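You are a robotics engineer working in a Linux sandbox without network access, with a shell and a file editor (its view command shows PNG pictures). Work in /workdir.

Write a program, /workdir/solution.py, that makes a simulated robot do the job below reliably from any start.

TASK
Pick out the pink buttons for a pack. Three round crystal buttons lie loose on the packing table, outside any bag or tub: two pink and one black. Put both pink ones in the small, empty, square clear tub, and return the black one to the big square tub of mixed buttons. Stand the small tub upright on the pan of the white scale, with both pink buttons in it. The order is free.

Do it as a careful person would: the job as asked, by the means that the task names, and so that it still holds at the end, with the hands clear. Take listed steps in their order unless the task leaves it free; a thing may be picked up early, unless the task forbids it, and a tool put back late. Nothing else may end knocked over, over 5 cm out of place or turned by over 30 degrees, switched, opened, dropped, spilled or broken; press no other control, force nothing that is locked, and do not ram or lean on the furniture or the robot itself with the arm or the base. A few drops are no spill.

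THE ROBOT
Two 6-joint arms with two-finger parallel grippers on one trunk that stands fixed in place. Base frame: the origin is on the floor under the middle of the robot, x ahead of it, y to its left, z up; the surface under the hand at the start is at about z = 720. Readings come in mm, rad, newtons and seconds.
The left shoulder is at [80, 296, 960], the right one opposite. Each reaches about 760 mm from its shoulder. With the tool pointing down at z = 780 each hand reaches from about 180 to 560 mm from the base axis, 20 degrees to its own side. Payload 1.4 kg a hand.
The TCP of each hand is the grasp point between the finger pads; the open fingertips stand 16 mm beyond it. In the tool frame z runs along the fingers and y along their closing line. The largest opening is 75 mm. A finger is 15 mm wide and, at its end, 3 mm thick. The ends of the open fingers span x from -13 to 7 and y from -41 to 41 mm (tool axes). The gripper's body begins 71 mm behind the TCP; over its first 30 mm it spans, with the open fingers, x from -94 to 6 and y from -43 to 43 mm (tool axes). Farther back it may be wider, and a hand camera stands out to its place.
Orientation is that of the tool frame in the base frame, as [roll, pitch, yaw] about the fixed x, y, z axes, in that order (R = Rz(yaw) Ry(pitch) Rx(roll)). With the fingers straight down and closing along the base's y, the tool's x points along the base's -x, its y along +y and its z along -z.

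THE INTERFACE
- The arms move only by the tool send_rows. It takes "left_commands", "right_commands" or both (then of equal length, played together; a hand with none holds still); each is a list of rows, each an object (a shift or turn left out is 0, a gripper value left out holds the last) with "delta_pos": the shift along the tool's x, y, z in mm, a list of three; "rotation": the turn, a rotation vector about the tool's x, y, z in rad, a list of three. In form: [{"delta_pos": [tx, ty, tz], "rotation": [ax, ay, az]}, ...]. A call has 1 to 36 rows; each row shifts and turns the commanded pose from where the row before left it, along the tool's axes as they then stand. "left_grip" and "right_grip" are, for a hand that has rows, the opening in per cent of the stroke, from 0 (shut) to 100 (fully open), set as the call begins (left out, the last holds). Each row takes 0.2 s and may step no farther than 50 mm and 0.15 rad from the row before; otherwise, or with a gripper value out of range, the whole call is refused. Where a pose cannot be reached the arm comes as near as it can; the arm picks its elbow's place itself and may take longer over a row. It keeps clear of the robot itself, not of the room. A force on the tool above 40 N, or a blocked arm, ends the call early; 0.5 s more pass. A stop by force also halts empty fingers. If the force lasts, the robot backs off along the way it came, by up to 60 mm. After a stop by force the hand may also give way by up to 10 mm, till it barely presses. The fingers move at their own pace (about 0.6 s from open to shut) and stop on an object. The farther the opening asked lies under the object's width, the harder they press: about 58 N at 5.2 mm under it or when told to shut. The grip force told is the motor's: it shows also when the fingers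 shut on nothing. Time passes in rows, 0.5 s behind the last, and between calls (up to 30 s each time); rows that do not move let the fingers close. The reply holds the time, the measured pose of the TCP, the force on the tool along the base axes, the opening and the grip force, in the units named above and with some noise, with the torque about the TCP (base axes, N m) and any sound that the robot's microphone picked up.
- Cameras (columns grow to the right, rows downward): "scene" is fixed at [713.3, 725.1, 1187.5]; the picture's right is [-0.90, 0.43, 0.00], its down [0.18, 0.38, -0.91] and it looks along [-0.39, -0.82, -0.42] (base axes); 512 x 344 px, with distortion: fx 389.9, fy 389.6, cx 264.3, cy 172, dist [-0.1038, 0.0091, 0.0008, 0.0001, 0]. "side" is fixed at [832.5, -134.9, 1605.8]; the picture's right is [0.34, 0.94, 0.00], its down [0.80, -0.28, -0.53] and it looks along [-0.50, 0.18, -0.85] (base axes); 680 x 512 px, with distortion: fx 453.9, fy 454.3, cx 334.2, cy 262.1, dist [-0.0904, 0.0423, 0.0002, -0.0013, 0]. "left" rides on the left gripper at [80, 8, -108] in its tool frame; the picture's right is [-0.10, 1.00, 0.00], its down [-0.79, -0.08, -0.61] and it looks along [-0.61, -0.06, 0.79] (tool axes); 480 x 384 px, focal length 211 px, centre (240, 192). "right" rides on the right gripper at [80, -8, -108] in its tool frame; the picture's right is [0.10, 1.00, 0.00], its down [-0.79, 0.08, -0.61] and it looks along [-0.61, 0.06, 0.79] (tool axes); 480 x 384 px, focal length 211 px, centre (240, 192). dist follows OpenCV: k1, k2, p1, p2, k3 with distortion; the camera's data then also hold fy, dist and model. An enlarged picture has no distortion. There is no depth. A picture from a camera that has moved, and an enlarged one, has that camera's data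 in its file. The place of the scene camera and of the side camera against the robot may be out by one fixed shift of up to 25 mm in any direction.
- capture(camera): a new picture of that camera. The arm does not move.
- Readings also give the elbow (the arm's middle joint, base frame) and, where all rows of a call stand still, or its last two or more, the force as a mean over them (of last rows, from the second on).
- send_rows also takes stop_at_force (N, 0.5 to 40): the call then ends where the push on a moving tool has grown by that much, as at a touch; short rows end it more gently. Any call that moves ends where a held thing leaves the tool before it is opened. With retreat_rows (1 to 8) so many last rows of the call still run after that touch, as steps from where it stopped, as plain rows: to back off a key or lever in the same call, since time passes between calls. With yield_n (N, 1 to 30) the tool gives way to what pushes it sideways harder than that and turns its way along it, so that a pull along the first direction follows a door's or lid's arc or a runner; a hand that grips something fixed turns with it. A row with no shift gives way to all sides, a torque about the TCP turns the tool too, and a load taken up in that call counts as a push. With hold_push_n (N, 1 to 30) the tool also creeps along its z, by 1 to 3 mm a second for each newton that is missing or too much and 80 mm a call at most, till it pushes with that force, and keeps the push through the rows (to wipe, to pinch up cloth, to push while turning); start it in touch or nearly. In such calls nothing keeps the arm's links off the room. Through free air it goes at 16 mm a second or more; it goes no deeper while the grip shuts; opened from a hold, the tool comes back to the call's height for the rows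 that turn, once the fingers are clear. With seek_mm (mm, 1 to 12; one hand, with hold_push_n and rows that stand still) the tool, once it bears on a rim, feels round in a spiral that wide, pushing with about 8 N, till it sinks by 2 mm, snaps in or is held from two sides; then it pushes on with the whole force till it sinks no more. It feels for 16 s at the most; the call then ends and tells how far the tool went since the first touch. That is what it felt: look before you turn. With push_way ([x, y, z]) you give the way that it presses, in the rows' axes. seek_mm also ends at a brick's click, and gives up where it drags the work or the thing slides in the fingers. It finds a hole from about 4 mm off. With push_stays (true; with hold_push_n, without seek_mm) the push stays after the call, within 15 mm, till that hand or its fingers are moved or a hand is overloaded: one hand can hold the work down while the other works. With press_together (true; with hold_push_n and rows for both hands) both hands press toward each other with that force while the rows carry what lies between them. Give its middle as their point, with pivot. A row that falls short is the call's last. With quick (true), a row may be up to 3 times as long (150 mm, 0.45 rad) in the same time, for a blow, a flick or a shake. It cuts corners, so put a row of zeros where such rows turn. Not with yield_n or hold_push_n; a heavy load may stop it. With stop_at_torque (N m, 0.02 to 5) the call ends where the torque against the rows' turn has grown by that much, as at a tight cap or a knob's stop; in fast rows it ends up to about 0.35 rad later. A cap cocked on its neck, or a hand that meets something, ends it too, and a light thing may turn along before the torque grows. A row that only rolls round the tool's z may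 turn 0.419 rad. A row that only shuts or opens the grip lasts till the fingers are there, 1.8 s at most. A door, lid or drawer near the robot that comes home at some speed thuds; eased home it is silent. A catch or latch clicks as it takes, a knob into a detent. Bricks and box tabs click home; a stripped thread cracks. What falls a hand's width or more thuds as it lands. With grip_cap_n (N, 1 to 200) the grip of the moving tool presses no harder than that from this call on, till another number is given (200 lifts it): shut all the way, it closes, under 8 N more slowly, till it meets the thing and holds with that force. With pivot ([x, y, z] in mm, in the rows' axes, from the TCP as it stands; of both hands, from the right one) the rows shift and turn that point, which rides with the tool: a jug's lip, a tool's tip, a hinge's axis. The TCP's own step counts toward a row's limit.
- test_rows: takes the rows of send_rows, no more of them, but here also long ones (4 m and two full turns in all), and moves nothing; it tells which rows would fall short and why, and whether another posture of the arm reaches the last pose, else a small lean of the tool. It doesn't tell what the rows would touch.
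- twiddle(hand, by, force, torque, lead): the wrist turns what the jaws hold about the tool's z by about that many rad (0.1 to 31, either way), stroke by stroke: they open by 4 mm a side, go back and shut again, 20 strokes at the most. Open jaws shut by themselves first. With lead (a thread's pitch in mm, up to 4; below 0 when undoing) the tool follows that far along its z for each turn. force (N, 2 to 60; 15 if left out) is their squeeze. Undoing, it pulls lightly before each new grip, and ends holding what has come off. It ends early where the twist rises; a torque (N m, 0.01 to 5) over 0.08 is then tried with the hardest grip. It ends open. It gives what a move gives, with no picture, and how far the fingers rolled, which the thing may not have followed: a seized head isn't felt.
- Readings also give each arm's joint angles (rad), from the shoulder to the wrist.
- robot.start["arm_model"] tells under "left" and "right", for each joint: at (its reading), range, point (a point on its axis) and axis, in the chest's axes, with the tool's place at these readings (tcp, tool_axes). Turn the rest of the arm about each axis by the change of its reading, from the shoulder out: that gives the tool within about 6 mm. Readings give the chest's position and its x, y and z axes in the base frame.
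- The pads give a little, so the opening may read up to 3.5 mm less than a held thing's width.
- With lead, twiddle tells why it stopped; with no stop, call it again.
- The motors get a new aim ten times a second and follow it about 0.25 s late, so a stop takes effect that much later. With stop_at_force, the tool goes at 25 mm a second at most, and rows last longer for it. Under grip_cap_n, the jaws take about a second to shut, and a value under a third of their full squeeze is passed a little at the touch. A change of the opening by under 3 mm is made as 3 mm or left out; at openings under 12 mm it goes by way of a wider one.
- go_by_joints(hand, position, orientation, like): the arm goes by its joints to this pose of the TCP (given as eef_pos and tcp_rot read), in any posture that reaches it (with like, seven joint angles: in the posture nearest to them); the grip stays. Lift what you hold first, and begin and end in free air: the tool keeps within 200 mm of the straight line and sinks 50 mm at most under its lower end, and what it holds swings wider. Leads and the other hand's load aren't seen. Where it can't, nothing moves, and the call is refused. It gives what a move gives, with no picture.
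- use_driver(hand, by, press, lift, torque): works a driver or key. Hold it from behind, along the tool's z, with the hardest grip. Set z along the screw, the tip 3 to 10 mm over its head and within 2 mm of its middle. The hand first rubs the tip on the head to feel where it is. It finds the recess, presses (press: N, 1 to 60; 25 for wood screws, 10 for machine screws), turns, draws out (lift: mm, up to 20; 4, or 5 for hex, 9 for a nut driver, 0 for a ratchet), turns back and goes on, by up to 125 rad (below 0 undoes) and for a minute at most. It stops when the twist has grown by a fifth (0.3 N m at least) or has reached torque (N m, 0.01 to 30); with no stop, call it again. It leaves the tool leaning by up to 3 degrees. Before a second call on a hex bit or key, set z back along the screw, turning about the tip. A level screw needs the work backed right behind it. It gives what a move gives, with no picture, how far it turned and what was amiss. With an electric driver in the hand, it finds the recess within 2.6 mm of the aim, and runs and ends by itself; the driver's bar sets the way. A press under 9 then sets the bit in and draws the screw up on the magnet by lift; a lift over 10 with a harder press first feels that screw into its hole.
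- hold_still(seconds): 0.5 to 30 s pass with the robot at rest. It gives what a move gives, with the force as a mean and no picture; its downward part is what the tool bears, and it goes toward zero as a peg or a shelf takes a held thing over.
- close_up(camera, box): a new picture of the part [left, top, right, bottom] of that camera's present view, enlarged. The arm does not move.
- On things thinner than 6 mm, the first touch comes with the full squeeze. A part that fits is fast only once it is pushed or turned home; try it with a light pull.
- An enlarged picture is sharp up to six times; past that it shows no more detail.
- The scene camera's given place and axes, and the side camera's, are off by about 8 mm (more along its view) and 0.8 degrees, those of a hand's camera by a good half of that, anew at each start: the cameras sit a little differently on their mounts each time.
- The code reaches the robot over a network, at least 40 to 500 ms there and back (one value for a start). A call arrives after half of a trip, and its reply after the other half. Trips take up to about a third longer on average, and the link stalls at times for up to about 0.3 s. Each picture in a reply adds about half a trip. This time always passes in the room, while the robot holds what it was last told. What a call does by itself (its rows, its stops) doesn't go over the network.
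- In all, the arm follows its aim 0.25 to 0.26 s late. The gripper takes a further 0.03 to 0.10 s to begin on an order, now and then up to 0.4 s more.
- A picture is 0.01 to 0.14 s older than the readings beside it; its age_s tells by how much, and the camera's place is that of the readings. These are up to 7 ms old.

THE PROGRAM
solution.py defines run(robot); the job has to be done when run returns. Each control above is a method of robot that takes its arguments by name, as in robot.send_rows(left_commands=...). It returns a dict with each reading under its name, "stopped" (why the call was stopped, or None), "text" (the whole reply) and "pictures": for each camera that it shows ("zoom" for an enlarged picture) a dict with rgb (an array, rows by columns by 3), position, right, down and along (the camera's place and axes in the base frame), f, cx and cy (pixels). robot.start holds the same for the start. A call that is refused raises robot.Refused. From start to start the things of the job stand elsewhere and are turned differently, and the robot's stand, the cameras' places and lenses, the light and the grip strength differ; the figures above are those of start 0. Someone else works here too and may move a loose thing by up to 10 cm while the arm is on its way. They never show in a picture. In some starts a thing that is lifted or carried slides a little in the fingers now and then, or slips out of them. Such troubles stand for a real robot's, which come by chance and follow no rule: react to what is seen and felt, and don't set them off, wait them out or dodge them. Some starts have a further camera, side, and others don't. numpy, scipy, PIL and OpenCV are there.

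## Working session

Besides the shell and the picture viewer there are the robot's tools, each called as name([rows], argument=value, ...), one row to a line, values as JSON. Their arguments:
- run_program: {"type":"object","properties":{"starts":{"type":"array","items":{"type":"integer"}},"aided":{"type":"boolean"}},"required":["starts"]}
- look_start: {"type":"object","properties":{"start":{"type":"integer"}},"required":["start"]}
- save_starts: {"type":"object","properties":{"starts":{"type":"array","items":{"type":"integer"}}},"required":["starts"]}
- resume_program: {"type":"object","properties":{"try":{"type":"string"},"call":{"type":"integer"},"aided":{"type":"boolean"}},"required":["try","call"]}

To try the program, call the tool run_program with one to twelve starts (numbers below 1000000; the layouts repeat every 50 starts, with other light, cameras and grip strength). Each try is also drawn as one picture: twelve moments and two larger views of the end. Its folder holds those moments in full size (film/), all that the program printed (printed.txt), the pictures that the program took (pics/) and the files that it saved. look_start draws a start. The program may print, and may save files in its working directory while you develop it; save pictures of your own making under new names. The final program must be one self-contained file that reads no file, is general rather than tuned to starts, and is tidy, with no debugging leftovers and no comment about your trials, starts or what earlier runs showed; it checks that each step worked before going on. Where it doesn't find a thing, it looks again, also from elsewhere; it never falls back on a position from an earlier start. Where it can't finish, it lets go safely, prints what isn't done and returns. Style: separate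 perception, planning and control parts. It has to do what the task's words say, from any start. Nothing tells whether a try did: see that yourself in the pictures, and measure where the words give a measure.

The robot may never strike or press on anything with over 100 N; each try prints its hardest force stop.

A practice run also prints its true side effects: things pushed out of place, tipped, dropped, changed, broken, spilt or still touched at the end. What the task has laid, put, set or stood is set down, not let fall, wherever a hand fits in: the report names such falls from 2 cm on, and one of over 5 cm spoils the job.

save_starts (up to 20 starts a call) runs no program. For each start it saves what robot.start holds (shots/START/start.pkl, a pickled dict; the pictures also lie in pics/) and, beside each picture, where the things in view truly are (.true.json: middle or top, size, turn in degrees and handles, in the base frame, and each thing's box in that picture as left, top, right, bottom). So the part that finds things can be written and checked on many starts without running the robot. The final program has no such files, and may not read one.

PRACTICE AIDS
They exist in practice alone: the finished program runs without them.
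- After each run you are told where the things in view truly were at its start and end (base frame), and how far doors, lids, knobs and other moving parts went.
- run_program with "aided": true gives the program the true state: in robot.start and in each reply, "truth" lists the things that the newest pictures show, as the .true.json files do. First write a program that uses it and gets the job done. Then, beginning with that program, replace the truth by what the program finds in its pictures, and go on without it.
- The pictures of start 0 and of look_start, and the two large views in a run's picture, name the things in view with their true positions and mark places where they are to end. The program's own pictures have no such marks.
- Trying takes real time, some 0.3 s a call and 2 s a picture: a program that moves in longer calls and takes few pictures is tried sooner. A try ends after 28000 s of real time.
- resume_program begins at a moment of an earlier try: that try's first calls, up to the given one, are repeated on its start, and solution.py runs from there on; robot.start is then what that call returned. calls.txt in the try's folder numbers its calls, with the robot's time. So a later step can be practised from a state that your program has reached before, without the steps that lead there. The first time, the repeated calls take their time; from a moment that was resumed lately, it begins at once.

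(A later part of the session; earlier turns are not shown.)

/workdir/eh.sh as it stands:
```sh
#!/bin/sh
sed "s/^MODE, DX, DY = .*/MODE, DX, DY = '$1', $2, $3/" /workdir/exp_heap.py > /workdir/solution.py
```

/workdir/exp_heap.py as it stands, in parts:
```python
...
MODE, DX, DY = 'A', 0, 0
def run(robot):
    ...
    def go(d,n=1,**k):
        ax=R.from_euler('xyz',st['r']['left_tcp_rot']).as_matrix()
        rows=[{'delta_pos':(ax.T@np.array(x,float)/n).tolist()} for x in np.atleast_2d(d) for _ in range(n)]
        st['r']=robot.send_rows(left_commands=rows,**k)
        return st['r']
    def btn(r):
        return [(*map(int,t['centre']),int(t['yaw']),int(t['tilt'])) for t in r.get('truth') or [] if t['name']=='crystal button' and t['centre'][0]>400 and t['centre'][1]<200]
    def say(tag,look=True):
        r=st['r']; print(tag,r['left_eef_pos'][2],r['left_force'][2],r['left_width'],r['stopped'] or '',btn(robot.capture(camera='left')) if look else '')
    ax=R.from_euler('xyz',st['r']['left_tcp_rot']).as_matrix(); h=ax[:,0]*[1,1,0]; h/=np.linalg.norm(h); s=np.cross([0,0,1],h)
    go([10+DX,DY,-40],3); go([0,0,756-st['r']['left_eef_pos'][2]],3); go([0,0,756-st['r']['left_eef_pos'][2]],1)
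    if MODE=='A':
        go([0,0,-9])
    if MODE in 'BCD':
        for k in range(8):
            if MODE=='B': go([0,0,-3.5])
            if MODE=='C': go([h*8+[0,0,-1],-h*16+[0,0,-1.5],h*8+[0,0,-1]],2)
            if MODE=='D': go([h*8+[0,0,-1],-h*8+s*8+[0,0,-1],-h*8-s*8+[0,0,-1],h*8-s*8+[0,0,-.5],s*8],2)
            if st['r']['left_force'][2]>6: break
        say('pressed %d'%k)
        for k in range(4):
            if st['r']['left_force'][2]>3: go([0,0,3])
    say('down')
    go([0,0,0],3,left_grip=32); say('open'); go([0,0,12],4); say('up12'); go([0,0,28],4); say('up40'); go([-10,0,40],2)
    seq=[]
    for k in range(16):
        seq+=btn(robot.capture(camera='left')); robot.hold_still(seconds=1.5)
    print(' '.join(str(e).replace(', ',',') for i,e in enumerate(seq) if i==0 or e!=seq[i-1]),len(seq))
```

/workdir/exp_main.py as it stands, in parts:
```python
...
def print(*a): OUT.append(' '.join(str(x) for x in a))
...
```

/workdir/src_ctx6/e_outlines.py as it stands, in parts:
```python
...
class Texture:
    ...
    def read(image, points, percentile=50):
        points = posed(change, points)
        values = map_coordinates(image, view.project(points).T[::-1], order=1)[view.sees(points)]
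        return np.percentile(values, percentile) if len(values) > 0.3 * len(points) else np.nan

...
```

resume_program(try="029_start120", call=264)

```text
start 120: the program ran to its end; ended at 340 s after 0 calls; force stops 0; side effects: stock black does not stay where it was left; picture: runs/035_start120/film.png
truly, at the start (base frame, mm): crystal button middle [401.0, 367.0, 723.0], turned -98.0 degrees; small tub middle [264.0, 42.0, 745.0], turned -81.0 degrees; crystal button middle [297.0, -118.0, 723.0], turned -4.0 degrees; button scale pan top [478.0, -180.0, 738.0], turned -90.0 degrees; crystal button middle [389.0, 253.0, 723.0], turned 46.0 degrees; square tub middle [507.0, 43.0, 754.0], turned 11.0 degrees; button scale tare button middle [374.0, -235.0, 739.0], slid to -0.0 (shut 0.0, open 2.0); button scale middle [460.0, -180.0, 729.0], turned -90.0 degrees; lilac crystal button middle [552.0, 287.0, 723.0], turned -6.0 degrees; lilac crystal button middle [564.0, 262.0, 723.0], turned 26.0 degrees; lilac crystal button middle [566.0, 280.0, 723.0], turned 5.0 degrees; lilac crystal button middle [567.0, 297.0, 723.0], turned -76.0 degrees; lilac crystal button middle [578.0, 268.0, 723.0], turned 86.0 degrees; small zip bag middle [584.0, 287.0, 724.0], its own corners [[532.0, 296.0, 725.0], [556.0, 242.0, 725.0], [637.0, 278.0, 722.0], [612.0, 332.0, 721.0]], 100% lying open; lilac crystal button middle [581.0, 301.0, 723.0], turned -36.0 degrees; lilac crystal button middle [586.0, 287.0, 723.0], turned -86.0 degrees
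truly, at the end (base frame, mm): crystal button middle [501.0, -187.0, 745.0], turned 79.0 degrees; small tub middle [479.0, -177.0, 763.0], turned -179.0 degrees; crystal button middle [481.0, -176.0, 745.0], turned -33.0 degrees; button scale pan top [478.0, -180.0, 738.0], turned -90.0 degrees; square tub middle [507.0, 43.0, 754.0], turned 11.0 degrees; button scale tare button middle [374.0, -235.0, 739.0], slid to -0.0 (shut 0.0, open 2.0); lilac crystal button middle [475.0, 484.0, 728.0], turned 84.0 degrees; lilac crystal button middle [484.0, 474.0, 729.0], turned 42.0 degrees; lilac crystal button middle [498.0, 476.0, 732.0], turned -13.0 degrees; narrow zip bag of seven lilac buttons middle [504.0, 488.0, 735.0], its own corners [[457.0, 511.0, 730.0], [460.0, 459.0, 729.0], [553.0, 464.0, 738.0], [549.0, 517.0, 739.0]], 100% lying open; narrow zip bag of lilac buttons and one blue middle [508.0, 488.0, 727.0], its own corners [[556.0, 464.0, 729.0], [553.0, 517.0, 729.0], [460.0, 512.0, 726.0], [463.0, 459.0, 725.0]], 100% lying open; narrow zip bag of eight lilac buttons middle [500.0, 542.0, 734.0], its own corners [[547.0, 518.0, 728.0], [544.0, 571.0, 729.0], [452.0, 566.0, 738.0], [455.0, 513.0, 737.0]], 100% lying open; oblong tub middle [502.0, 543.0, 745.0], turned -87.0 degrees; narrow zip bag of blue buttons middle [503.0, 543.0, 727.0], its own corners [[455.0, 566.0, 729.0], [458.0, 514.0, 729.0], [551.0, 519.0, 726.0], [548.0, 572.0, 726.0]], 100% lying open; narrow zip bag of lilac buttons and one teal middle [502.0, 598.0, 734.0], its own corners [[455.0, 621.0, 729.0], [458.0, 569.0, 730.0], [550.0, 574.0, 737.0], [547.0, 627.0, 737.0]], 100% lying open; button scale middle [460.0, -180.0, 729.0], turned -90.0 degrees
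truly, parts that move: button scale tare button slides from 0 (shut) to 2 (open) mm: -0 at the start, -0 to -0 on the way, -0 at the end
```

```bash
cd /workdir; cat > solution.py <<'E'
import numpy as np
from scipy.spatial.transform import Rotation as R
def run(robot):
    r=robot.start
    ax=R.from_euler('xyz',r['left_tcp_rot']).as_matrix()
    for goal,n in (([420,100,960],10),([440,70,850],4)):
        d=np.array(goal)-r['left_eef_pos']; ax=R.from_euler('xyz',r['left_tcp_rot']).as_matrix()
        r=robot.send_rows(left_commands=[{'delta_pos':(ax.T@d/n).tolist()}]*n)
    def btn(r):
        return [(*map(int,t['centre']),int(t['yaw']),int(t['tilt'])) for t in r.get('truth') or [] if t['name']=='crystal button' and t['centre'][0]>400 and -60<t['centre'][1]<200]
    seq=[]
    for k in range(40):
        seq+=btn(robot.capture(camera='left'))
    print(' '.join(str(e).replace(', ',',') for i,e in enumerate(seq)),len(seq))
E
```

```text
(no output)
```

resume_program(try="029_start120", call=264, aided=true)

```text
start 120: the program ran to its end; ended at 354 s after 42 calls; force stops 0; side effects: none; picture: runs/036_start120/film.png
truly, at the start (base frame, mm): crystal button middle [401.0, 367.0, 723.0], turned -98.0 degrees; small tub middle [264.0, 42.0, 745.0], turned -81.0 degrees; crystal button middle [297.0, -118.0, 723.0], turned -4.0 degrees; button scale pan top [478.0, -180.0, 738.0], turned -90.0 degrees; crystal button middle [389.0, 253.0, 723.0], turned 46.0 degrees; square tub middle [507.0, 43.0, 754.0], turned 11.0 degrees; button scale tare button middle [374.0, -235.0, 739.0], slid to -0.0 (shut 0.0, open 2.0); button scale middle [460.0, -180.0, 729.0], turned -90.0 degrees; lilac crystal button middle [552.0, 287.0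, 723.0], turned -6.0 degrees; lilac crystal button middle [564.0, 262.0, 723.0], turned 26.0 degrees; lilac crystal button middle [566.0, 280.0, 723.0], turned 5.0 degrees; lilac crystal button middle [567.0, 297.0, 723.0], turned -76.0 degrees; lilac crystal button middle [578.0, 268.0, 723.0], turned 86.0 degrees; small zip bag middle [584.0, 287.0, 724.0], its own corners [[532.0, 296.0, 725.0], [556.0, 242.0, 725.0], [637.0, 278.0, 722.0], [612.0, 332.0, 721.0]], 100% lying open; lilac crystal button middle [581.0, 301.0, 723.0], turned -36.0 degrees; lilac crystal button middle [586.0, 287.0, 723.0], turned -86.0 degrees
truly, at the end (base frame, mm): crystal button middle [501.0, -187.0, 745.0], turned 79.0 degrees; small tub middle [479.0, -177.0, 763.0], turned -179.0 degrees; crystal button middle [481.0, -176.0, 745.0], turned -33.0 degrees; button scale pan top [478.0, -180.0, 738.0], turned -90.0 degrees; crystal button middle [481.0, 40.0, 732.0], turned -86.0 degrees; square tub middle [507.0, 43.0, 754.0], turned 11.0 degrees; lilac crystal button middle [564.0, 262.0, 723.0], turned 26.0 degrees; lilac crystal button middle [578.0, 268.0, 723.0], turned 86.0 degrees; lilac crystal button middle [552.0, 287.0, 723.0], turned -6.0 degrees; lilac crystal button middle [566.0, 280.0, 723.0], turned 5.0 degrees; button scale middle [460.0, -180.0, 729.0], turned -90.0 degrees; lilac crystal button middle [595.0, 275.0, 723.0], turned -28.0 degrees; lilac crystal button middle [567.0, 297.0, 723.0], turned -76.0 degrees; small zip bag middle [584.0, 287.0, 724.0], its own corners [[532.0, 296.0, 725.0], [556.0, 242.0, 725.0], [637.0, 278.0, 722.0], [612.0, 332.0, 721.0]], 100% lying open; lilac crystal button middle [586.0, 287.0, 723.0], turned -86.0 degrees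; lilac crystal button middle [581.0, 301.0, 723.0], turned -36.0 degrees
truly, parts that move: button scale tare button slides from 0 (shut) to 2 (open) mm: -0 at the start, -0 to -0 on the way, -0 at the end
(481,40,732,-65,128) (481,40,733,-65,130) (481,40,732,-64,130) (481,40,732,-64,131) (481,40,732,-65,130) (481,40,732,-66,130) (481,40,732,-66,129) (481,40,732,-66,129) (481,40,733,-66,129) (481,40,732,-68,129) (481,40,732,-67,129) (481,40,732,-66,128) (481,40,732,-66,128) (481,40,732,-65,128) (481,40,732,-66,128) (481,40,732,-67,129) (481,40,732,-65,129) (481,40,732,-65,129) (481,40,732,-65,129) (481,40,732,-65,129) (481,40,732,-72,129) (481,40,732,-72,129) (481,40,732,-73,128) (481,40,732,-73,128) (481,40,733,-78,129) (481,40,732,-77,128) (481,40,732,-77,128) (481,40,732,-77,128) (481,40,732,-82,129) (481,40,732,-82,129) (481,40,732,-82,129) (481,40,732,-82,129) (481,40,732,-82,129) (481,40,732,-83,129) (481,40,732,-83,128) (481,40,732,-83,128) (481,39,732,-84,129) (481,40,732,-85,128) (481,40,732,-85,128) (481,40,734,-84,130) 40
```

```bash
cd /workdir; python - <<'E'
s=open('exp_heap.py').read()
a=s.index("    say('down')")
s=s[:a]+'''    say('down')
    go([0,0,0],3,left_grip=60 if MODE=='E' else 32); go([0,0,40],4); go([-10,0,40],2)
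    robot.hold_still(seconds=30)
    seq=[]
    for k in range(70):
        seq+=btn(robot.capture(camera='left'))[:1]
    q=np.array(seq); print(len(q))
    if len(q)>5:
        d=np.abs(q[3:]-q[:-3]); d[:,3]=np.abs((d[:,3]+180)%360-180); a=np.hypot(d[:,3],d[:,4])
        print(q[0],q[-1],'range',np.ptp(q,axis=0),'ang mean %.1f max %.0f'%(a.mean(),a.max()),'pos mean %.2f'%np.linalg.norm(d[:,:3],axis=1).mean())
'''
s=s.replace("if MODE in 'BCD':","if MODE in 'BCDE':").replace("if MODE=='D':","if MODE in 'DE':")
open('exp_heap.py','w').write(s)
E
./eh.sh E 25 -15
```

```text
(no output)
```

resume_program(try="029_start120", call=202, aided=true)

```text
start 120: the program ran to its end; ended at 338 s after 90 calls; force stops 0; side effects: none; picture: runs/037_start120/film.png
truly, at the start (base frame, mm): crystal button middle [401.0, 367.0, 723.0], turned -98.0 degrees; small tub middle [264.0, 42.0, 745.0], turned -81.0 degrees; crystal button middle [297.0, -118.0, 723.0], turned -4.0 degrees; button scale pan top [478.0, -180.0, 738.0], turned -90.0 degrees; crystal button middle [389.0, 253.0, 723.0], turned 46.0 degrees; square tub middle [507.0, 43.0, 754.0], turned 11.0 degrees; button scale tare button middle [374.0, -235.0, 739.0], slid to -0.0 (shut 0.0, open 2.0); button scale middle [460.0, -180.0, 729.0], turned -90.0 degrees; lilac crystal button middle [552.0, 287.0, 723.0], turned -6.0 degrees; lilac crystal button middle [564.0, 262.0, 723.0], turned 26.0 degrees; lilac crystal button middle [566.0, 280.0, 723.0], turned 5.0 degrees; lilac crystal button middle [567.0, 297.0, 723.0], turned -76.0 degrees; lilac crystal button middle [578.0, 268.0, 723.0], turned 86.0 degrees; small zip bag middle [584.0, 287.0, 724.0], its own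 corners [[532.0, 296.0, 725.0], [556.0, 242.0, 725.0], [637.0, 278.0, 722.0], [612.0, 332.0, 721.0]], 100% lying open; lilac crystal button middle [581.0, 301.0, 723.0], turned -36.0 degrees; lilac crystal button middle [586.0, 287.0, 723.0], turned -86.0 degrees
truly, at the end (base frame, mm): crystal button middle [268.0, 64.0, 727.0], turned 177.0 degrees; small tub middle [261.0, 40.0, 745.0], turned -81.0 degrees; crystal button middle [260.0, 43.0, 727.0], turned 65.0 degrees; button scale pan top [478.0, -180.0, 738.0], turned -90.0 degrees; crystal button middle [482.0, -23.0, 730.0], turned 47.0 degrees; square tub middle [505.0, 29.0, 754.0], turned 10.0 degrees; button scale middle [460.0, -180.0, 729.0], turned -90.0 degrees; button scale tare button middle [374.0, -235.0, 739.0], slid to -0.0 (shut 0.0, open 2.0); lilac crystal button middle [564.0, 262.0, 723.0], turned 26.0 degrees; lilac crystal button middle [578.0, 268.0, 723.0], turned 86.0 degrees; lilac crystal button middle [566.0, 280.0, 723.0], turned 5.0 degrees; lilac crystal button middle [552.0, 287.0, 723.0], turned -6.0 degrees; lilac crystal button middle [595.0, 275.0, 723.0], turned -28.0 degrees; small zip bag middle [584.0, 287.0, 724.0], its own corners [[532.0, 296.0, 725.0], [556.0, 242.0, 725.0], [637.0, 278.0, 722.0], [612.0, 332.0, 721.0]], 100% lying open; lilac crystal button middle [586.0, 287.0, 723.0], turned -86.0 degrees; lilac crystal button middle [567.0, 297.0, 723.0], turned -76.0 degrees
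truly, parts that move: button scale tare button slides from 0 (shut) to 2 (open) mm: -0 at the start, -0 to -0 on the way, -0 at the end
pressed 7 746.1 4.1 13.1  []
down 747.9 1.6 13.1  []
70
[481 -23 730  45  60] [482 -23 730  47  60] range [1 0 1 3 4] ang mean 1.1 max 3 pos mean 0.56
```

```bash
cd /workdir; ./eh.sh B 20 5
```

```text
(no output)
```

resume_program(try="029_start120", call=202, aided=true)

```text
start 120: the program ran to its end; ended at 331 s after 89 calls; force stops 0; side effects: none; picture: runs/038_start120/film.png
truly, at the start (base frame, mm): crystal button middle [401.0, 367.0, 723.0], turned -98.0 degrees; small tub middle [264.0, 42.0, 745.0], turned -81.0 degrees; crystal button middle [297.0, -118.0, 723.0], turned -4.0 degrees; button scale pan top [478.0, -180.0, 738.0], turned -90.0 degrees; crystal button middle [389.0, 253.0, 723.0], turned 46.0 degrees; square tub middle [507.0, 43.0, 754.0], turned 11.0 degrees; button scale tare button middle [374.0, -235.0, 739.0], slid to -0.0 (shut 0.0, open 2.0); button scale middle [460.0, -180.0, 729.0], turned -90.0 degrees; lilac crystal button middle [552.0, 287.0, 723.0], turned -6.0 degrees; lilac crystal button middle [564.0, 262.0, 723.0], turned 26.0 degrees; lilac crystal button middle [566.0, 280.0, 723.0], turned 5.0 degrees; lilac crystal button middle [567.0, 297.0, 723.0], turned -76.0 degrees; lilac crystal button middle [578.0, 268.0, 723.0], turned 86.0 degrees; small zip bag middle [584.0, 287.0, 724.0], its own corners [[532.0, 296.0, 725.0], [556.0, 242.0, 725.0], [637.0, 278.0, 722.0], [612.0, 332.0, 721.0]], 100% lying open; lilac crystal button middle [581.0, 301.0, 723.0], turned -36.0 degrees; lilac crystal button middle [586.0, 287.0, 723.0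], turned -86.0 degrees
truly, at the end (base frame, mm): crystal button middle [268.0, 64.0, 727.0], turned 177.0 degrees; small tub middle [261.0, 40.0, 745.0], turned -81.0 degrees; crystal button middle [260.0, 43.0, 727.0], turned 65.0 degrees; button scale pan top [478.0, -180.0, 738.0], turned -90.0 degrees; crystal button middle [502.0, 37.0, 734.0], turned 57.0 degrees; square tub middle [507.0, 43.0, 754.0], turned 11.0 degrees; button scale middle [460.0, -180.0, 729.0], turned -90.0 degrees; lilac crystal button middle [564.0, 262.0, 723.0], turned 26.0 degrees; lilac crystal button middle [578.0, 268.0, 723.0], turned 86.0 degrees; lilac crystal button middle [566.0, 280.0, 723.0], turned 5.0 degrees; lilac crystal button middle [552.0, 287.0, 723.0], turned -6.0 degrees; lilac crystal button middle [595.0, 275.0, 723.0], turned -28.0 degrees; small zip bag middle [584.0, 287.0, 724.0], its own corners [[532.0, 296.0, 725.0], [556.0, 242.0, 725.0], [637.0, 278.0, 722.0], [612.0, 332.0, 721.0]], 100% lying open; lilac crystal button middle [586.0, 287.0, 723.0], turned -86.0 degrees; lilac crystal button middle [567.0, 297.0, 723.0], turned -76.0 degrees; lilac crystal button middle [581.0, 301.0, 723.0], turned -36.0 degrees
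truly, parts that move: button scale tare button slides from 0 (shut) to 2 (open) mm: -0 at the start, -0 to -0 on the way, -0 at the end
pressed 6 741.6 6.5 12.8  [(497, 39, 729, 23, 12)]
down 742.9 2.4 12.8  [(497, 39, 730, 23, 12)]
70
[502  37 734  57  61] [502  37 734  57  61] range [0 0 0 0 0] ang mean 0.0 max 0 pos mean 0.00
```

```bash
cd /workdir; ./eh.sh A 20 5
```

```text
(no output)
```

resume_program(try="029_start120", call=202, aided=true)

```text
start 120: the program ran to its end; ended at 323 s after 79 calls; force stops 0; side effects: none; picture: runs/039_start120/film.png
truly, at the start (base frame, mm): crystal button middle [401.0, 367.0, 723.0], turned -98.0 degrees; small tub middle [264.0, 42.0, 745.0], turned -81.0 degrees; crystal button middle [297.0, -118.0, 723.0], turned -4.0 degrees; button scale pan top [478.0, -180.0, 738.0], turned -90.0 degrees; crystal button middle [389.0, 253.0, 723.0], turned 46.0 degrees; square tub middle [507.0, 43.0, 754.0], turned 11.0 degrees; button scale tare button middle [374.0, -235.0, 739.0], slid to -0.0 (shut 0.0, open 2.0); button scale middle [460.0, -180.0, 729.0], turned -90.0 degrees; lilac crystal button middle [552.0, 287.0, 723.0], turned -6.0 degrees; lilac crystal button middle [564.0, 262.0, 723.0], turned 26.0 degrees; lilac crystal button middle [566.0, 280.0, 723.0], turned 5.0 degrees; lilac crystal button middle [567.0, 297.0, 723.0], turned -76.0 degrees; lilac crystal button middle [578.0, 268.0, 723.0], turned 86.0 degrees; small zip bag middle [584.0, 287.0, 724.0], its own corners [[532.0, 296.0, 725.0], [556.0, 242.0, 725.0], [637.0, 278.0, 722.0], [612.0, 332.0, 721.0]], 100% lying open; lilac crystal button middle [581.0, 301.0, 723.0], turned -36.0 degrees; lilac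 crystal button middle [586.0, 287.0, 723.0], turned -86.0 degrees
truly, at the end (base frame, mm): crystal button middle [268.0, 64.0, 727.0], turned 177.0 degrees; small tub middle [261.0, 40.0, 745.0], turned -81.0 degrees; crystal button middle [260.0, 43.0, 727.0], turned 65.0 degrees; button scale pan top [478.0, -180.0, 738.0], turned -90.0 degrees; crystal button middle [500.0, 48.0, 736.0], turned 38.0 degrees; square tub middle [507.0, 43.0, 754.0], turned 11.0 degrees; button scale middle [460.0, -180.0, 729.0], turned -90.0 degrees; lilac crystal button middle [564.0, 262.0, 723.0], turned 26.0 degrees; lilac crystal button middle [578.0, 268.0, 723.0], turned 86.0 degrees; lilac crystal button middle [566.0, 280.0, 723.0], turned 5.0 degrees; lilac crystal button middle [552.0, 287.0, 723.0], turned -6.0 degrees; lilac crystal button middle [595.0, 275.0, 723.0], turned -28.0 degrees; small zip bag middle [584.0, 287.0, 724.0], its own corners [[532.0, 296.0, 725.0], [556.0, 242.0, 725.0], [637.0, 278.0, 722.0], [612.0, 332.0, 721.0]], 100% lying open; lilac crystal button middle [586.0, 287.0, 723.0], turned -86.0 degrees; lilac crystal button middle [567.0, 297.0, 723.0], turned -76.0 degrees; lilac crystal button middle [581.0, 301.0, 723.0], turned -36.0 degrees
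truly, parts that move: button scale tare button slides from 0 (shut) to 2 (open) mm: -0 at the start, -0 to -0 on the way, -0 at the end
down 750.5 4.0 13.1  [(494, 40, 735, 23, 2)]
70
[500  48 736  38 105] [500  48 736  38 105] range [0 0 0 0 0] ang mean 0.0 max 0 pos mean 0.00
```

```bash
cd /workdir; cat > solution.py <<'E'
import numpy as np
from scipy.spatial.transform import Rotation as R
def run(robot):
    r=robot.start
    for goal,n in (([420,100,960],10),([440,70,850],4)):
        d=np.array(goal)-r['left_eef_pos']; ax=R.from_euler('xyz',r['left_tcp_rot']).as_matrix()
        r=robot.send_rows(left_commands=[{'delta_pos':(ax.T@d/n).tolist()}]*n)
    def btn(r):
        return [(*map(int,t['centre']),int(t['yaw']),int(t['tilt'])) for t in r.get('truth') or [] if t['name']=='crystal button' and t['centre'][0]>400 and -60<t['centre'][1]<200]
    for hold in (5,30,30,30,30):
        robot.hold_still(seconds=hold)
        seq=[]
        for k in range(16):
            seq+=btn(robot.capture(camera='left'))[:1]
        q=np.array(seq)
        print(hold,len(q),*((q[0],q[-1],'range',np.ptp(q,axis=0)) if len(q) else ()))
E
```

```text
(no output)
```

resume_program(try="029_start120", call=264, aided=true)

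```text
start 120: the program ran to its end; ended at 492 s after 87 calls; force stops 0; side effects: none; picture: runs/040_start120/film.png
truly, at the start (base frame, mm): crystal button middle [401.0, 367.0, 723.0], turned -98.0 degrees; small tub middle [264.0, 42.0, 745.0], turned -81.0 degrees; crystal button middle [297.0, -118.0, 723.0], turned -4.0 degrees; button scale pan top [478.0, -180.0, 738.0], turned -90.0 degrees; crystal button middle [389.0, 253.0, 723.0], turned 46.0 degrees; square tub middle [507.0, 43.0, 754.0], turned 11.0 degrees; button scale tare button middle [374.0, -235.0, 739.0], slid to -0.0 (shut 0.0, open 2.0); button scale middle [460.0, -180.0, 729.0], turned -90.0 degrees; lilac crystal button middle [552.0, 287.0, 723.0], turned -6.0 degrees; lilac crystal button middle [564.0, 262.0, 723.0], turned 26.0 degrees; lilac crystal button middle [566.0, 280.0, 723.0], turned 5.0 degrees; lilac crystal button middle [567.0, 297.0, 723.0], turned -76.0 degrees; lilac crystal button middle [578.0, 268.0, 723.0], turned 86.0 degrees; small zip bag middle [584.0, 287.0, 724.0], its own corners [[532.0, 296.0, 725.0], [556.0, 242.0, 725.0], [637.0, 278.0, 722.0], [612.0, 332.0, 721.0]], 100% lying open; lilac crystal button middle [581.0, 301.0, 723.0], turned -36.0 degrees; lilac crystal button middle [586.0, 287.0, 723.0], turned -86.0 degrees
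truly, at the end (base frame, mm): crystal button middle [501.0, -187.0, 745.0], turned 79.0 degrees; small tub middle [479.0, -177.0, 763.0], turned -179.0 degrees; crystal button middle [481.0, -176.0, 745.0], turned -33.0 degrees; button scale pan top [478.0, -180.0, 738.0], turned -90.0 degrees; crystal button middle [469.0, 39.0, 737.0], turned -134.0 degrees; square tub middle [507.0, 43.0, 754.0], turned 11.0 degrees; lilac crystal button middle [564.0, 262.0, 723.0], turned 26.0 degrees; lilac crystal button middle [578.0, 268.0, 723.0], turned 86.0 degrees; lilac crystal button middle [552.0, 287.0, 723.0], turned -6.0 degrees; lilac crystal button middle [566.0, 280.0, 723.0], turned 5.0 degrees; button scale middle [460.0, -180.0, 729.0], turned -90.0 degrees; lilac crystal button middle [595.0, 275.0, 723.0], turned -28.0 degrees; lilac crystal button middle [567.0, 297.0, 723.0], turned -76.0 degrees; small zip bag middle [584.0, 287.0, 724.0], its own corners [[532.0, 296.0, 725.0], [556.0, 242.0, 725.0], [637.0, 278.0, 722.0], [612.0, 332.0, 721.0]], 100% lying open; lilac crystal button middle [586.0, 287.0, 723.0], turned -86.0 degrees; lilac crystal button middle [581.0, 301.0, 723.0], turned -36.0 degrees
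truly, parts that move: button scale tare button slides from 0 (shut) to 2 (open) mm: -0 at the start, -0 to -0 on the way, -0 at the end
5 16 [481  40 732 -73 128] [481  40 732 -85 128] range [ 0  1  2 12  4]
30 16 [482  39 732 -83 128] [481  39 732 -84 128] range [1 0 1 2 2]
30 16 [481  39 733 -43 129] [482  39 732 -33 128] range [ 1  0  1 10  2]
30 16 [ 469   38  737 -105   54] [ 469   38  737 -107   55] range [0 0 0 3 2]
30 16 [ 469   39  737 -134   57] [ 469   39  737 -134   57] range [0 0 0 0 0]
```

```bash
cd /workdir; cat > t38.py <<'E'
import pickle,sys,cv2,numpy as np,glob
rows=[]
for d,(a,b) in (('runs/037_start120',(-40,None)),('runs/038_start120',(-40,None)),('runs/040_start120',(16,32)),('runs/040_start120',(-16,None))):
    F=sorted(glob.glob(d+'/pics/*left.png'))[a:b]; print(d,len(F),F[0])
    ims=np.array([cv2.imread(f) for f in F],np.float32)
    g=[cv2.GaussianBlur(i,(0,0),0.8) for i in ims]
    mask=(ims[0].std(-1)>12).astype('uint8'); mask=cv2.dilate(mask,np.ones((9,9)))
    out=[]
    for i in g:
        W=np.eye(2,3,dtype=np.float32)
        _,W=cv2.findTransformECC(g[-1].mean(-1),i.mean(-1),W,cv2.MOTION_AFFINE,(3,100,1e-6),mask,3)
        w=cv2.warpAffine(i,W,(480,384),flags=cv2.INTER_LINEAR|cv2.WARP_INVERSE_MAP); w*=g[-1].mean()/w.mean(); out.append(w)
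    g=np.array(out); s=g.std(0).mean(-1)
    rows.append(np.vstack([ims[0][:260,120:],np.repeat(np.clip(s*20,0,255)[...,None],3,2)[:260,120:]]))
cv2.imwrite('v/a.png',np.hstack(rows).astype('uint8'))
E
python t38.py
```

```text
runs/037_start120 40 runs/037_start120/pics/286_left.png
runs/038_start120 40 runs/038_start120/pics/285_left.png
runs/040_start120 16 runs/040_start120/pics/321_left.png
runs/040_start120 16 runs/040_start120/pics/375_left.png
```

View /workdir/v/a.png

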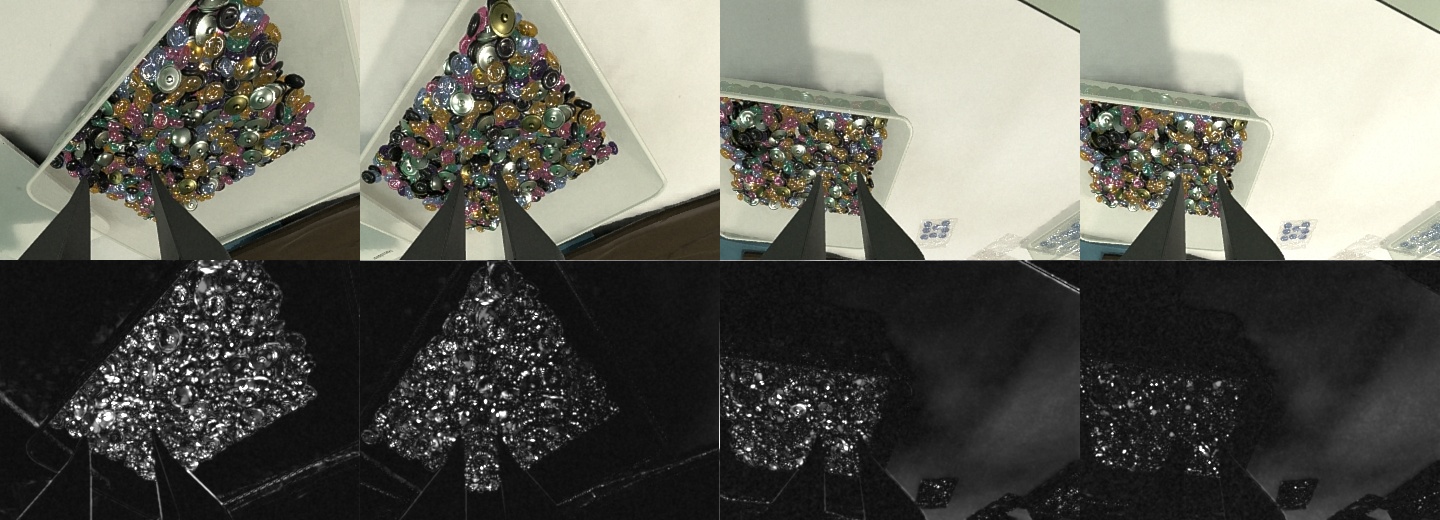

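```bash
cd /workdir; cat src/b_geometry.py src/c_view.py src/d_buttons.py
```

```text
# ======================================================================================================
# Geometry
# ======================================================================================================

def turn(rotation_vector):
    return Rotation.from_rotvec(rotation_vector).as_matrix()


def rotation_between(source, target):
    """The rotation vector, in the base frame, that turns the axes `source` into `target`."""
    return Rotation.from_matrix(target @ np.swapaxes(source, -1, -2)).as_rotvec()


def heading(angle):
    return np.stack([np.cos(angle), np.sin(angle), np.zeros_like(angle)], axis=-1)


def wrap(angle, period=2 * np.pi):
    return (angle + period / 2) % period - period / 2


def at_height(point, z):
    return np.array([point[0], point[1], z], float)


def flat_distance(a, b):
    return float(np.hypot(a[0] - b[0], a[1] - b[1]))


def apply(axes, vectors):
    return (axes @ np.asarray(vectors, float)[..., None])[..., 0]


# A pose is [x, y, z, yaw, tilt, roll]. At zero angles the fingers point down and the camera is behind them;
# yaw turns the hand to the left, tilt swings the fingers forward and roll swings them to the left.

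def tool_axes(angles):
    angles = np.asarray(angles, float)
    euler = angles.reshape(-1, 3)[:, [0, 2, 1]] * [1, 1, -1]
    return Rotation.from_euler("ZXY", euler).as_matrix().reshape(*angles.shape, 3) * [-1, 1, -1]


def pose_of(position, axes):
    return np.r_[position, Rotation.from_matrix(axes * [-1, 1, -1]).as_euler("ZXY")[[0, 2, 1]] * [1, -1, 1]]


def pose_with(tool_point, place, angles):
    """The pose, with these angles, that brings a point of the tool to that place."""
    return np.concatenate([place - apply(tool_axes(angles), tool_point), angles], axis=-1)


def carried(pose, tool_points):
    """Where points that ride with the tool are at that pose."""
    return tool_points @ np.swapaxes(tool_axes(pose[..., 3:]), -1, -2) + pose[..., None, :3]


def lowest_corner(pose):
    return min(carried(pose, np.array([TOE, HEEL])), key=lambda corner: corner[2])


def raised(pose, rise):
    return pose + np.multiply.outer(rise, np.eye(6)[2])


def withdrawn(pose, z):
    """The pose drawn back along the fingers until the TCP is at height z."""
    fingers = tool_axes(pose[..., 3:])[..., 2]
    shift = fingers * ((z - pose[..., 2]) / fingers[..., 2])[..., None]
    return np.concatenate([pose[..., :3] + shift, pose[..., 3:]], axis=-1)


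def subdivided(path, stride):
    """The path in steps of at most `stride`; a turn counts as its arc at 360 mm."""
    poses = [path[0]]
    for start, end in zip(path, path[1:]):
        length = max(np.linalg.norm((end - start)[:3]), 360 * np.linalg.norm((end - start)[3:]))
        poses.extend(np.linspace(start, end, int(length / stride) + 2)[1:])
    return np.array(poses)


def picture_pose(picture):
    axes = np.array([picture["right"], picture["down"], picture["along"]], float).T
    return np.array(picture["position"], float), Rotation.from_matrix(axes).as_matrix()


def tool_reading(reply, side):
    return np.array(reply[f"{side}_eef_pos"], float), Rotation.from_euler("xyz", reply[f"{side}_tcp_rot"]).as_matrix()


class ArmModel:
    """One arm's joints and camera, and the errors by which its readings differ from where it truly is.

    The errors are offsets of the six joints, shifts of the shoulder, the tool and the camera, and a turn of the camera.
    """
    ERROR_SPREAD = np.repeat([0.015, 0.015, 0.02, 0.04, 0.04, 0.04, 4.0, 5.0, 4.5, 0.008], [1] * 6 + [3] * 4)

    def __init__(self, start, side):
        model, chest = start["arm_model"][side], np.array(start["chest position"], float)
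        self.side = side
        self.used = [j for j, axis in enumerate(model["axis"]) if np.any(axis)]
        axes = np.array(model["axis"], float)[self.used]
        self.axes = axes / np.linalg.norm(axes, axis=1, keepdims=True)
        self.points = np.array(model["point"], float)[self.used] + chest
        self.home = np.array(model["at"], float)[self.used]
        self.limits = np.array(model["range"], float)[self.used]
        self.home_tcp = np.array(model["tcp"], float) + chest
        self.home_axes = Rotation.from_matrix(np.array(model["tool_axes"]).T).as_matrix()
        (tcp, tool), (lens, camera) = tool_reading(start, side), picture_pose(start["pictures"][side])
        self.mount_position, self.mount_axes = (lens - tcp) @ tool, tool.T @ camera
        self.errors = np.zeros(len(self.ERROR_SPREAD))

    def forward(self, joints):
        """For rows of joint angles: the TCP, the tool's axes, and each joint's axis and a point on it."""
        rotation, shift = np.eye(3)[None], np.zeros((len(joints), 3))
        axes, points = np.zeros((2, len(joints), 6, 3))
        for j in range(6):
            axes[:, j], points[:, j] = rotation @ self.axes[j], rotation @ self.points[j] + shift
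            rotation = rotation @ turn(np.outer(joints[:, j] - self.home[j], self.axes[j]))
            shift = points[:, j] - rotation @ self.points[j]
        return rotation @ self.home_tcp + shift, rotation @ self.home_axes, axes, points

    def true_tool(self, joints, tcp, axes):
        """The true poses of the tool for rows of readings."""
        read_tcp, read_axes, _, _ = self.forward(joints)
        true_tcp, true_axes, _, _ = self.forward(joints + self.errors[:6])
        rotation = true_axes @ read_axes.transpose(0, 2, 1)
        return true_tcp + apply(rotation, tcp - read_tcp + axes @ self.errors[9:12]) + self.errors[6:9], rotation @ axes

    def camera(self, tcp, axes):
        """The true pose of the camera for a true pose of the tool."""
        return tcp + axes @ (self.mount_position + self.errors[12:15]), axes @ self.mount_axes @ turn(self.errors[15:])

    def bearing(self, point):
        return np.arctan2(point[..., 1] - self.points[0, 1], point[..., 0] - self.points[0, 0])

    def inverse(self, poses):
        """For rows of true poses: the joint readings, and how far they stay from their limits (below 0: out of reach)."""
        axes = tool_axes(poses[:, 3:])
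        positions = poses[:, :3] - self.errors[6:9] - axes @ self.errors[9:12]
        low, high = self.limits.T
        joints = np.tile([0.0, 0.5, 1.6, 0.8, np.pi / 2, 0.0], (len(positions), 1))
        joints[:, 0] = self.bearing(positions) * self.axes[0, 2]
        joints[:, 5] = -wrap(poses[:, 3] - self.bearing(positions)) * self.axes[0, 2]
        for _ in range(16):
            tcp, tool, joint_axes, points = self.forward(joints + self.errors[:6])
            error = np.hstack([positions - tcp, 200 * rotation_between(tool, axes)])
            jacobian = np.concatenate([np.cross(joint_axes, tcp[:, None] - points), 200 * joint_axes], axis=2)
            step = np.linalg.solve(jacobian @ jacobian.transpose(0, 2, 1) + 25 * np.eye(6), jacobian @ error[..., None])
            joints = np.clip(joints + np.clip(step[..., 0], -0.4, 0.4), low, high)
        room = np.minimum(joints - low, high - joints)
        room[:, 2] = np.minimum(room[:, 2], joints[:, 2] - low[2] - 0.48)  # the elbow keeps a bend
        return joints, np.where(np.linalg.norm(error, axis=1) < 1.0, room.min(axis=1), -1.0)


# ======================================================================================================
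# Perception
# ======================================================================================================

class View:
    """A picture and the pose of the camera that took it."""

    def __init__(self, picture):
        self.rgb = picture["rgb"]
        self.focal = np.array([picture["f"], picture.get("fy", picture["f"])], float)
        self.centre = np.array([picture["cx"], picture["cy"]], float) - 0.5
        self.position, self.axes = picture_pose(picture)
        self.free = np.ones(self.rgb.shape[:2], np.uint8)

    def project(self, points):
        local = (np.asarray(points, float) - self.position) @ self.axes
        return np.clip(local[..., :2] / np.maximum(local[..., 2:], 1e-3), -3, 3) * self.focal + self.centre

    def point_at(self, pixel, z):
        ray = self.axes @ np.append((np.asarray(pixel) - self.centre) / self.focal, 1.0)
        return self.position + ray * (z - self.position[2]) / ray[2]

    def pixel_size(self, point):
        """The width on the table, across the line of sight, of one pixel at that point."""
        return max((point - self.position) @ self.axes[:, 2], 1.0) / self.focal[0]

    def sees(self, points):
        column, row = np.rint(self.project(points)).astype(int).T
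        height, width = self.free.shape
        inside = (column >= 0) & (column < width) & (row >= 0) & (row < height)
        return inside & (self.free[row.clip(0, height - 1), column.clip(0, width - 1)] > 0)


class HandView(View):
    """A picture from a hand's camera, with the arm's readings at that moment and the gripper masked out."""

    def __init__(self, picture, model, joints, opening):
        super().__init__(picture)
        self.model, self.opening = model, opening
        tool = self.axes @ model.mount_axes.T
        self.reading = joints, self.position - tool @ model.mount_position, tool
        self.locate()

    def locate(self):
        """Take up the newest estimate of the arm's errors."""
        self.tcp, self.tool = (rows[0] for rows in self.model.true_tool(*(part[None] for part in self.reading)))
        self.position, self.axes = self.model.camera(self.tcp, self.tool)
        self.free[:] = 1
        fingers = [part * [1, sign, 1] for sign in (-1, 1) for part in finger_parts(self.opening)]
        for part in fingers + [np.array(list(itertools.product((-94, 14), (-70, 70), (-62, -101))), float)]:
            hull = cv2.convexHull(np.rint(self.project(part @ self.tool.T + self.tcp)).astype(np.int32))
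            cv2.fillConvexPoly(self.free, hull, 0)
            cv2.polylines(self.free, [hull], True, 0, int(0.04 * self.focal[0]))


def find_fingertips(pictures):
    """The pixels of the two toes, from like pictures over different backgrounds, or None."""
    greys = [cv2.GaussianBlur(picture["rgb"].astype(np.float32).mean(axis=2), (0, 0), 1.0) for picture in pictures]
    brightest = np.max([grey / np.percentile(grey, 85) for grey in greys], axis=0)
    dark = cv2.morphologyEx((brightest < 0.55).astype(np.uint8), cv2.MORPH_OPEN, np.ones((3, 3), np.uint8))
    labels = cv2.connectedComponents(dark)[1]
    tips = []
    for label in np.unique(labels[-3]):
        rows, columns = np.nonzero(labels == label)
        if label and len(rows) > 1500:
            tips.append((columns[rows < rows.min() + 4].mean(), rows.min() - 0.5))
    return np.array(sorted(tips)) if len(tips) == 2 else None


def finger_parts(opening):
    """The finger on the tool's +y side, as the corners of two convex parts."""
    def section(z, back, thickness):
        return [(x, opening / 2 + y, z) for x in (7.0, back) for y in (0.0, thickness)]
    return [np.array(section(16, -5, 3) + section(-8, -23, 8)),
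            np.array(section(-8, -23, 8) + section(-62, -94, 26))]


class Plan:
    """A view redrawn from above as if all it shows lay at height z; rows run along x and columns along y."""

    def __init__(self, view, region, z, step):
        (x0, x1), (y0, y1) = region
        self.origin, self.step, self.z = np.array([x0, y0], float), step, z
        x, y = np.meshgrid(np.arange(x0, x1, step), np.arange(y0, y1, step), indexing="ij")
        self.points = np.dstack([x, y, np.full_like(x, z)])
        self.pixels = view.project(self.points).astype(np.float32)
        self.rgb = self.sample(view.rgb)
        self.valid = cv2.remap(view.free, self.pixels, None, cv2.INTER_NEAREST) > 0

    def sample(self, image):
        return cv2.remap(image, self.pixels, None, cv2.INTER_LINEAR, borderMode=cv2.BORDER_REPLICATE)

    def point(self, row, column):
        return np.append(self.origin + self.step * np.array([row, column]), self.z)


def around(point, radius):
    return (point[0] - radius, point[0] + radius), (point[1] - radius, point[1] + radius)


def log_image(rgb):
    return np.log(rgb.astype(np.float32) + 6.0)


def stitch(left, right):
    """Two enlarged pictures of neighbouring boxes as one, with their exposures matched at the seam."""
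    seam_left, seam_right = left["rgb"][:, -2:].mean(axis=1) + 1, right["rgb"][:, :2].mean(axis=1) + 1
    gain = np.sqrt(np.median(seam_left / seam_right, axis=0))
    rgb = np.hstack([left["rgb"] / gain, right["rgb"] * gain]).clip(0, 255).astype(np.uint8)
    return dict(left, rgb=rgb)


# ---- Buttons -----------------------------------------------------------------------------------------

@dataclass
class Spot:
    """A small round thing seen lying by itself."""
    shape: "Shape"
    position: np.ndarray
    view: View
    pixel: np.ndarray


def button_outline(view, centre, count=36, grow=0.0):
    """Points of a button's silhouette as seen from the view, carried onto its middle plane, and their normals."""
    sight = centre - view.position
    slant = np.hypot(sight[0], sight[1]) / max(-sight[2], 1.0)
    bearing = np.arctan2(sight[1], sight[0])
    angles = np.linspace(0, 2 * np.pi, count, endpoint=False)
    along = max(BUTTON_RADIUS + 0.9 * slant, 0.72 * BUTTON_RADIUS + BUTTON_HEIGHT / 2 * slant) + grow
    across = BUTTON_RADIUS + grow
    points = np.c_[along * np.cos(angles), across * np.sin(angles), np.zeros(count)]
    normals = np.c_[np.cos(angles) / along, np.sin(angles) / across, np.zeros(count)]
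    normals /= np.linalg.norm(normals, axis=1, keepdims=True)
    return points @ turn(UP * bearing).T, normals @ turn(UP * bearing).T


def find_spots(view, region):
    """Pink or black discs of about a button's size that have bare table around them."""
    plan = Plan(view, region, BUTTON_Z, 1.0)
    image, ground = log_image(plan.rgb), log_image(cv2.medianBlur(plan.rgb, 45))
    change = image - ground
    evidence = np.maximum(-change[..., 1], 2.5 * (change[..., 0] - change[..., 1]))
    evidence = cv2.GaussianBlur(evidence, (0, 0), 3.0) * plan.valid
    peaks = (evidence > 0.2) & (evidence == cv2.dilate(evidence, np.ones((15, 15)))) & (ground[..., 1] > 3.5)
    spots = []
    for row, column in zip(*np.nonzero(peaks)):
        spot = examine_spot(view, plan.point(row, column))
        if spot is not None and all(flat_distance(spot.position, other.position) > 8 for other in spots):
            spots.append(spot)
    return spots


def examine_spot(view, guess):
    """The spot at `guess`, if its shape, colour and surroundings are those of a loose button."""
    if view.pixel_size(guess) > 3.2 or view.position[2] - guess[2] < 0.25 * flat_distance(view.position, guess):
        return None
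    patch = Plan(view, around(guess, 32), BUTTON_Z, 0.5)

    def disc(grow):
        corners = (button_outline(view, guess, grow=grow)[0] + guess)[:, :2] - patch.origin
        canvas = np.zeros(patch.valid.shape, np.uint8)
        return cv2.fillConvexPoly(canvas, np.rint(corners[:, ::-1] / patch.step).astype(np.int32), 1) > 0

    core, ring = disc(-1.0), disc(12.0) & ~disc(6.0)
    if not patch.valid[disc(2.0)].all() or patch.valid[ring].mean() < 0.6:
        return None
    ring &= patch.valid
    image = log_image(cv2.GaussianBlur(patch.rgb, (0, 0), 1.0))
    change = image - np.median(image[ring], axis=0)
    redness, dimming = change[..., 0] - change[..., 1], 1 - np.exp(change[..., 1])
    pink = np.percentile(redness[core], 70) > 0.13
    signal = redness if pink else dimming
    level = np.percentile(signal[core], 75)
    mask = (signal > (0.35 if pink else 0.6) * level) & patch.valid
    labels = cv2.connectedComponents(mask.astype(np.uint8))[1]
    blob = np.isin(labels, labels[core & mask])
    tinted = np.ptp(change, axis=2) > 0.16
    if level < (0.13 if pink else 0.5) or (blob & ring).any() or (mask | tinted)[ring].mean() > 0.25:
        return None
    red, green, blue = np.median(change[blob], axis=0)
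    if (blue - green < 0.03 or blue > red + 0.03) if pink else np.ptp([red, green, blue]) > 0.3:
        return None
    moments = cv2.moments(cv2.convexHull(cv2.findNonZero(blob.astype(np.uint8))))
    if moments["m00"] < 100 or blob.sum() < 0.6 * moments["m00"]:
        return None
    spread = np.array([[moments["mu02"], moments["mu11"]], [moments["mu11"], moments["mu20"]]]) / moments["m00"]
    expected = np.cov(button_outline(view, guess)[0][:, :2].T, bias=True) / 2 / patch.step ** 2
    narrow, wide = np.sqrt(np.sort(np.linalg.eigvals(np.linalg.solve(expected, spread)).real))
    if narrow < 0.65 or wide > 1.7 or wide > 1.5 * narrow:
        return None
    position = patch.point(moments["m01"] / moments["m00"], moments["m10"] / moments["m00"])
    return Spot(PINK if pink else BLACK, position, view, view.project(position))


def fit_button(view, guess, shape, expected):
    """The place near `guess` at which a button's silhouette best fits, or the expected one if none shows."""
    image = log_image(view.rgb)
    signal = image[..., 0] - image[..., 1] if shape is PINK else -image.mean(axis=2)
    outline, normals = button_outline(view, guess)
    gap = max(0.5, 0.9 * view.pixel_size(guess))
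    signal = cv2.GaussianBlur(signal, (0, 0), max(0.6, 0.5 * gap / view.pixel_size(guess)))
    contrast = 0.2 if shape is PINK else 0.6
    best, size = np.array(guess, float), 1.0
    for span, step, resizes in ((16.0, 0.8, (-0.1, 0, 0.1)), (0.8, 0.2, (-0.04, -0.02, 0, 0.02, 0.04))):
        shifts = np.arange(-span, span + step / 2, step)
        grid = np.array(list(itertools.product(shifts, shifts, resizes)))
        centres, sizes = best + grid * [1, 1, 0], size + grid[:, 2]
        edges = centres[:, None] + sizes[:, None, None] * outline
        inner, outer = (map_coordinates(signal, np.moveaxis(view.project(edges + sign * gap * normals), -1, 0)[::-1],
                                        order=1, mode="nearest") for sign in (-1, 1))
        scores = np.tanh((inner - outer) / contrast).mean(axis=1)
        best, size = centres[scores.argmax()], sizes[scores.argmax()]
    NOTE('  fit', a=FIT.__setitem__(slice(None), [size, scores.max()]))
    return best if scores.max() > 0.4 else expected


def pinks_in(view, tub):
    """The places, in the tub's frame, of the pink buttons on its floor."""
    plan = Plan(view, around(tub.position, 75), tub.position[2] + BUTTON_HEIGHT, 0.5)
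    floor = (tub.outside(plan.points) < -4) & plan.valid
    image = log_image(cv2.GaussianBlur(plan.rgb, (0, 0), 1.5))
    redness = image[..., 0] - image[..., 1]
    redness -= np.median(redness[floor])
    mask = floor & (redness > max(0.09, 0.35 * np.percentile(redness[floor], 99)))
    mask = cv2.morphologyEx(mask.astype(np.uint8), cv2.MORPH_CLOSE, np.ones((9, 9), np.uint8))
    _, _, stats, centres = cv2.connectedComponentsWithStats(mask)
    one = cv2.contourArea(button_outline(view, tub.position)[0][:, :2].astype(np.float32)) / plan.step ** 2
    return [tub.local(plan.point(row, column)) for area, (column, row) in zip(stats[1:, cv2.CC_STAT_AREA], centres[1:])
            for _ in range(int(area / one + 0.55))]
```

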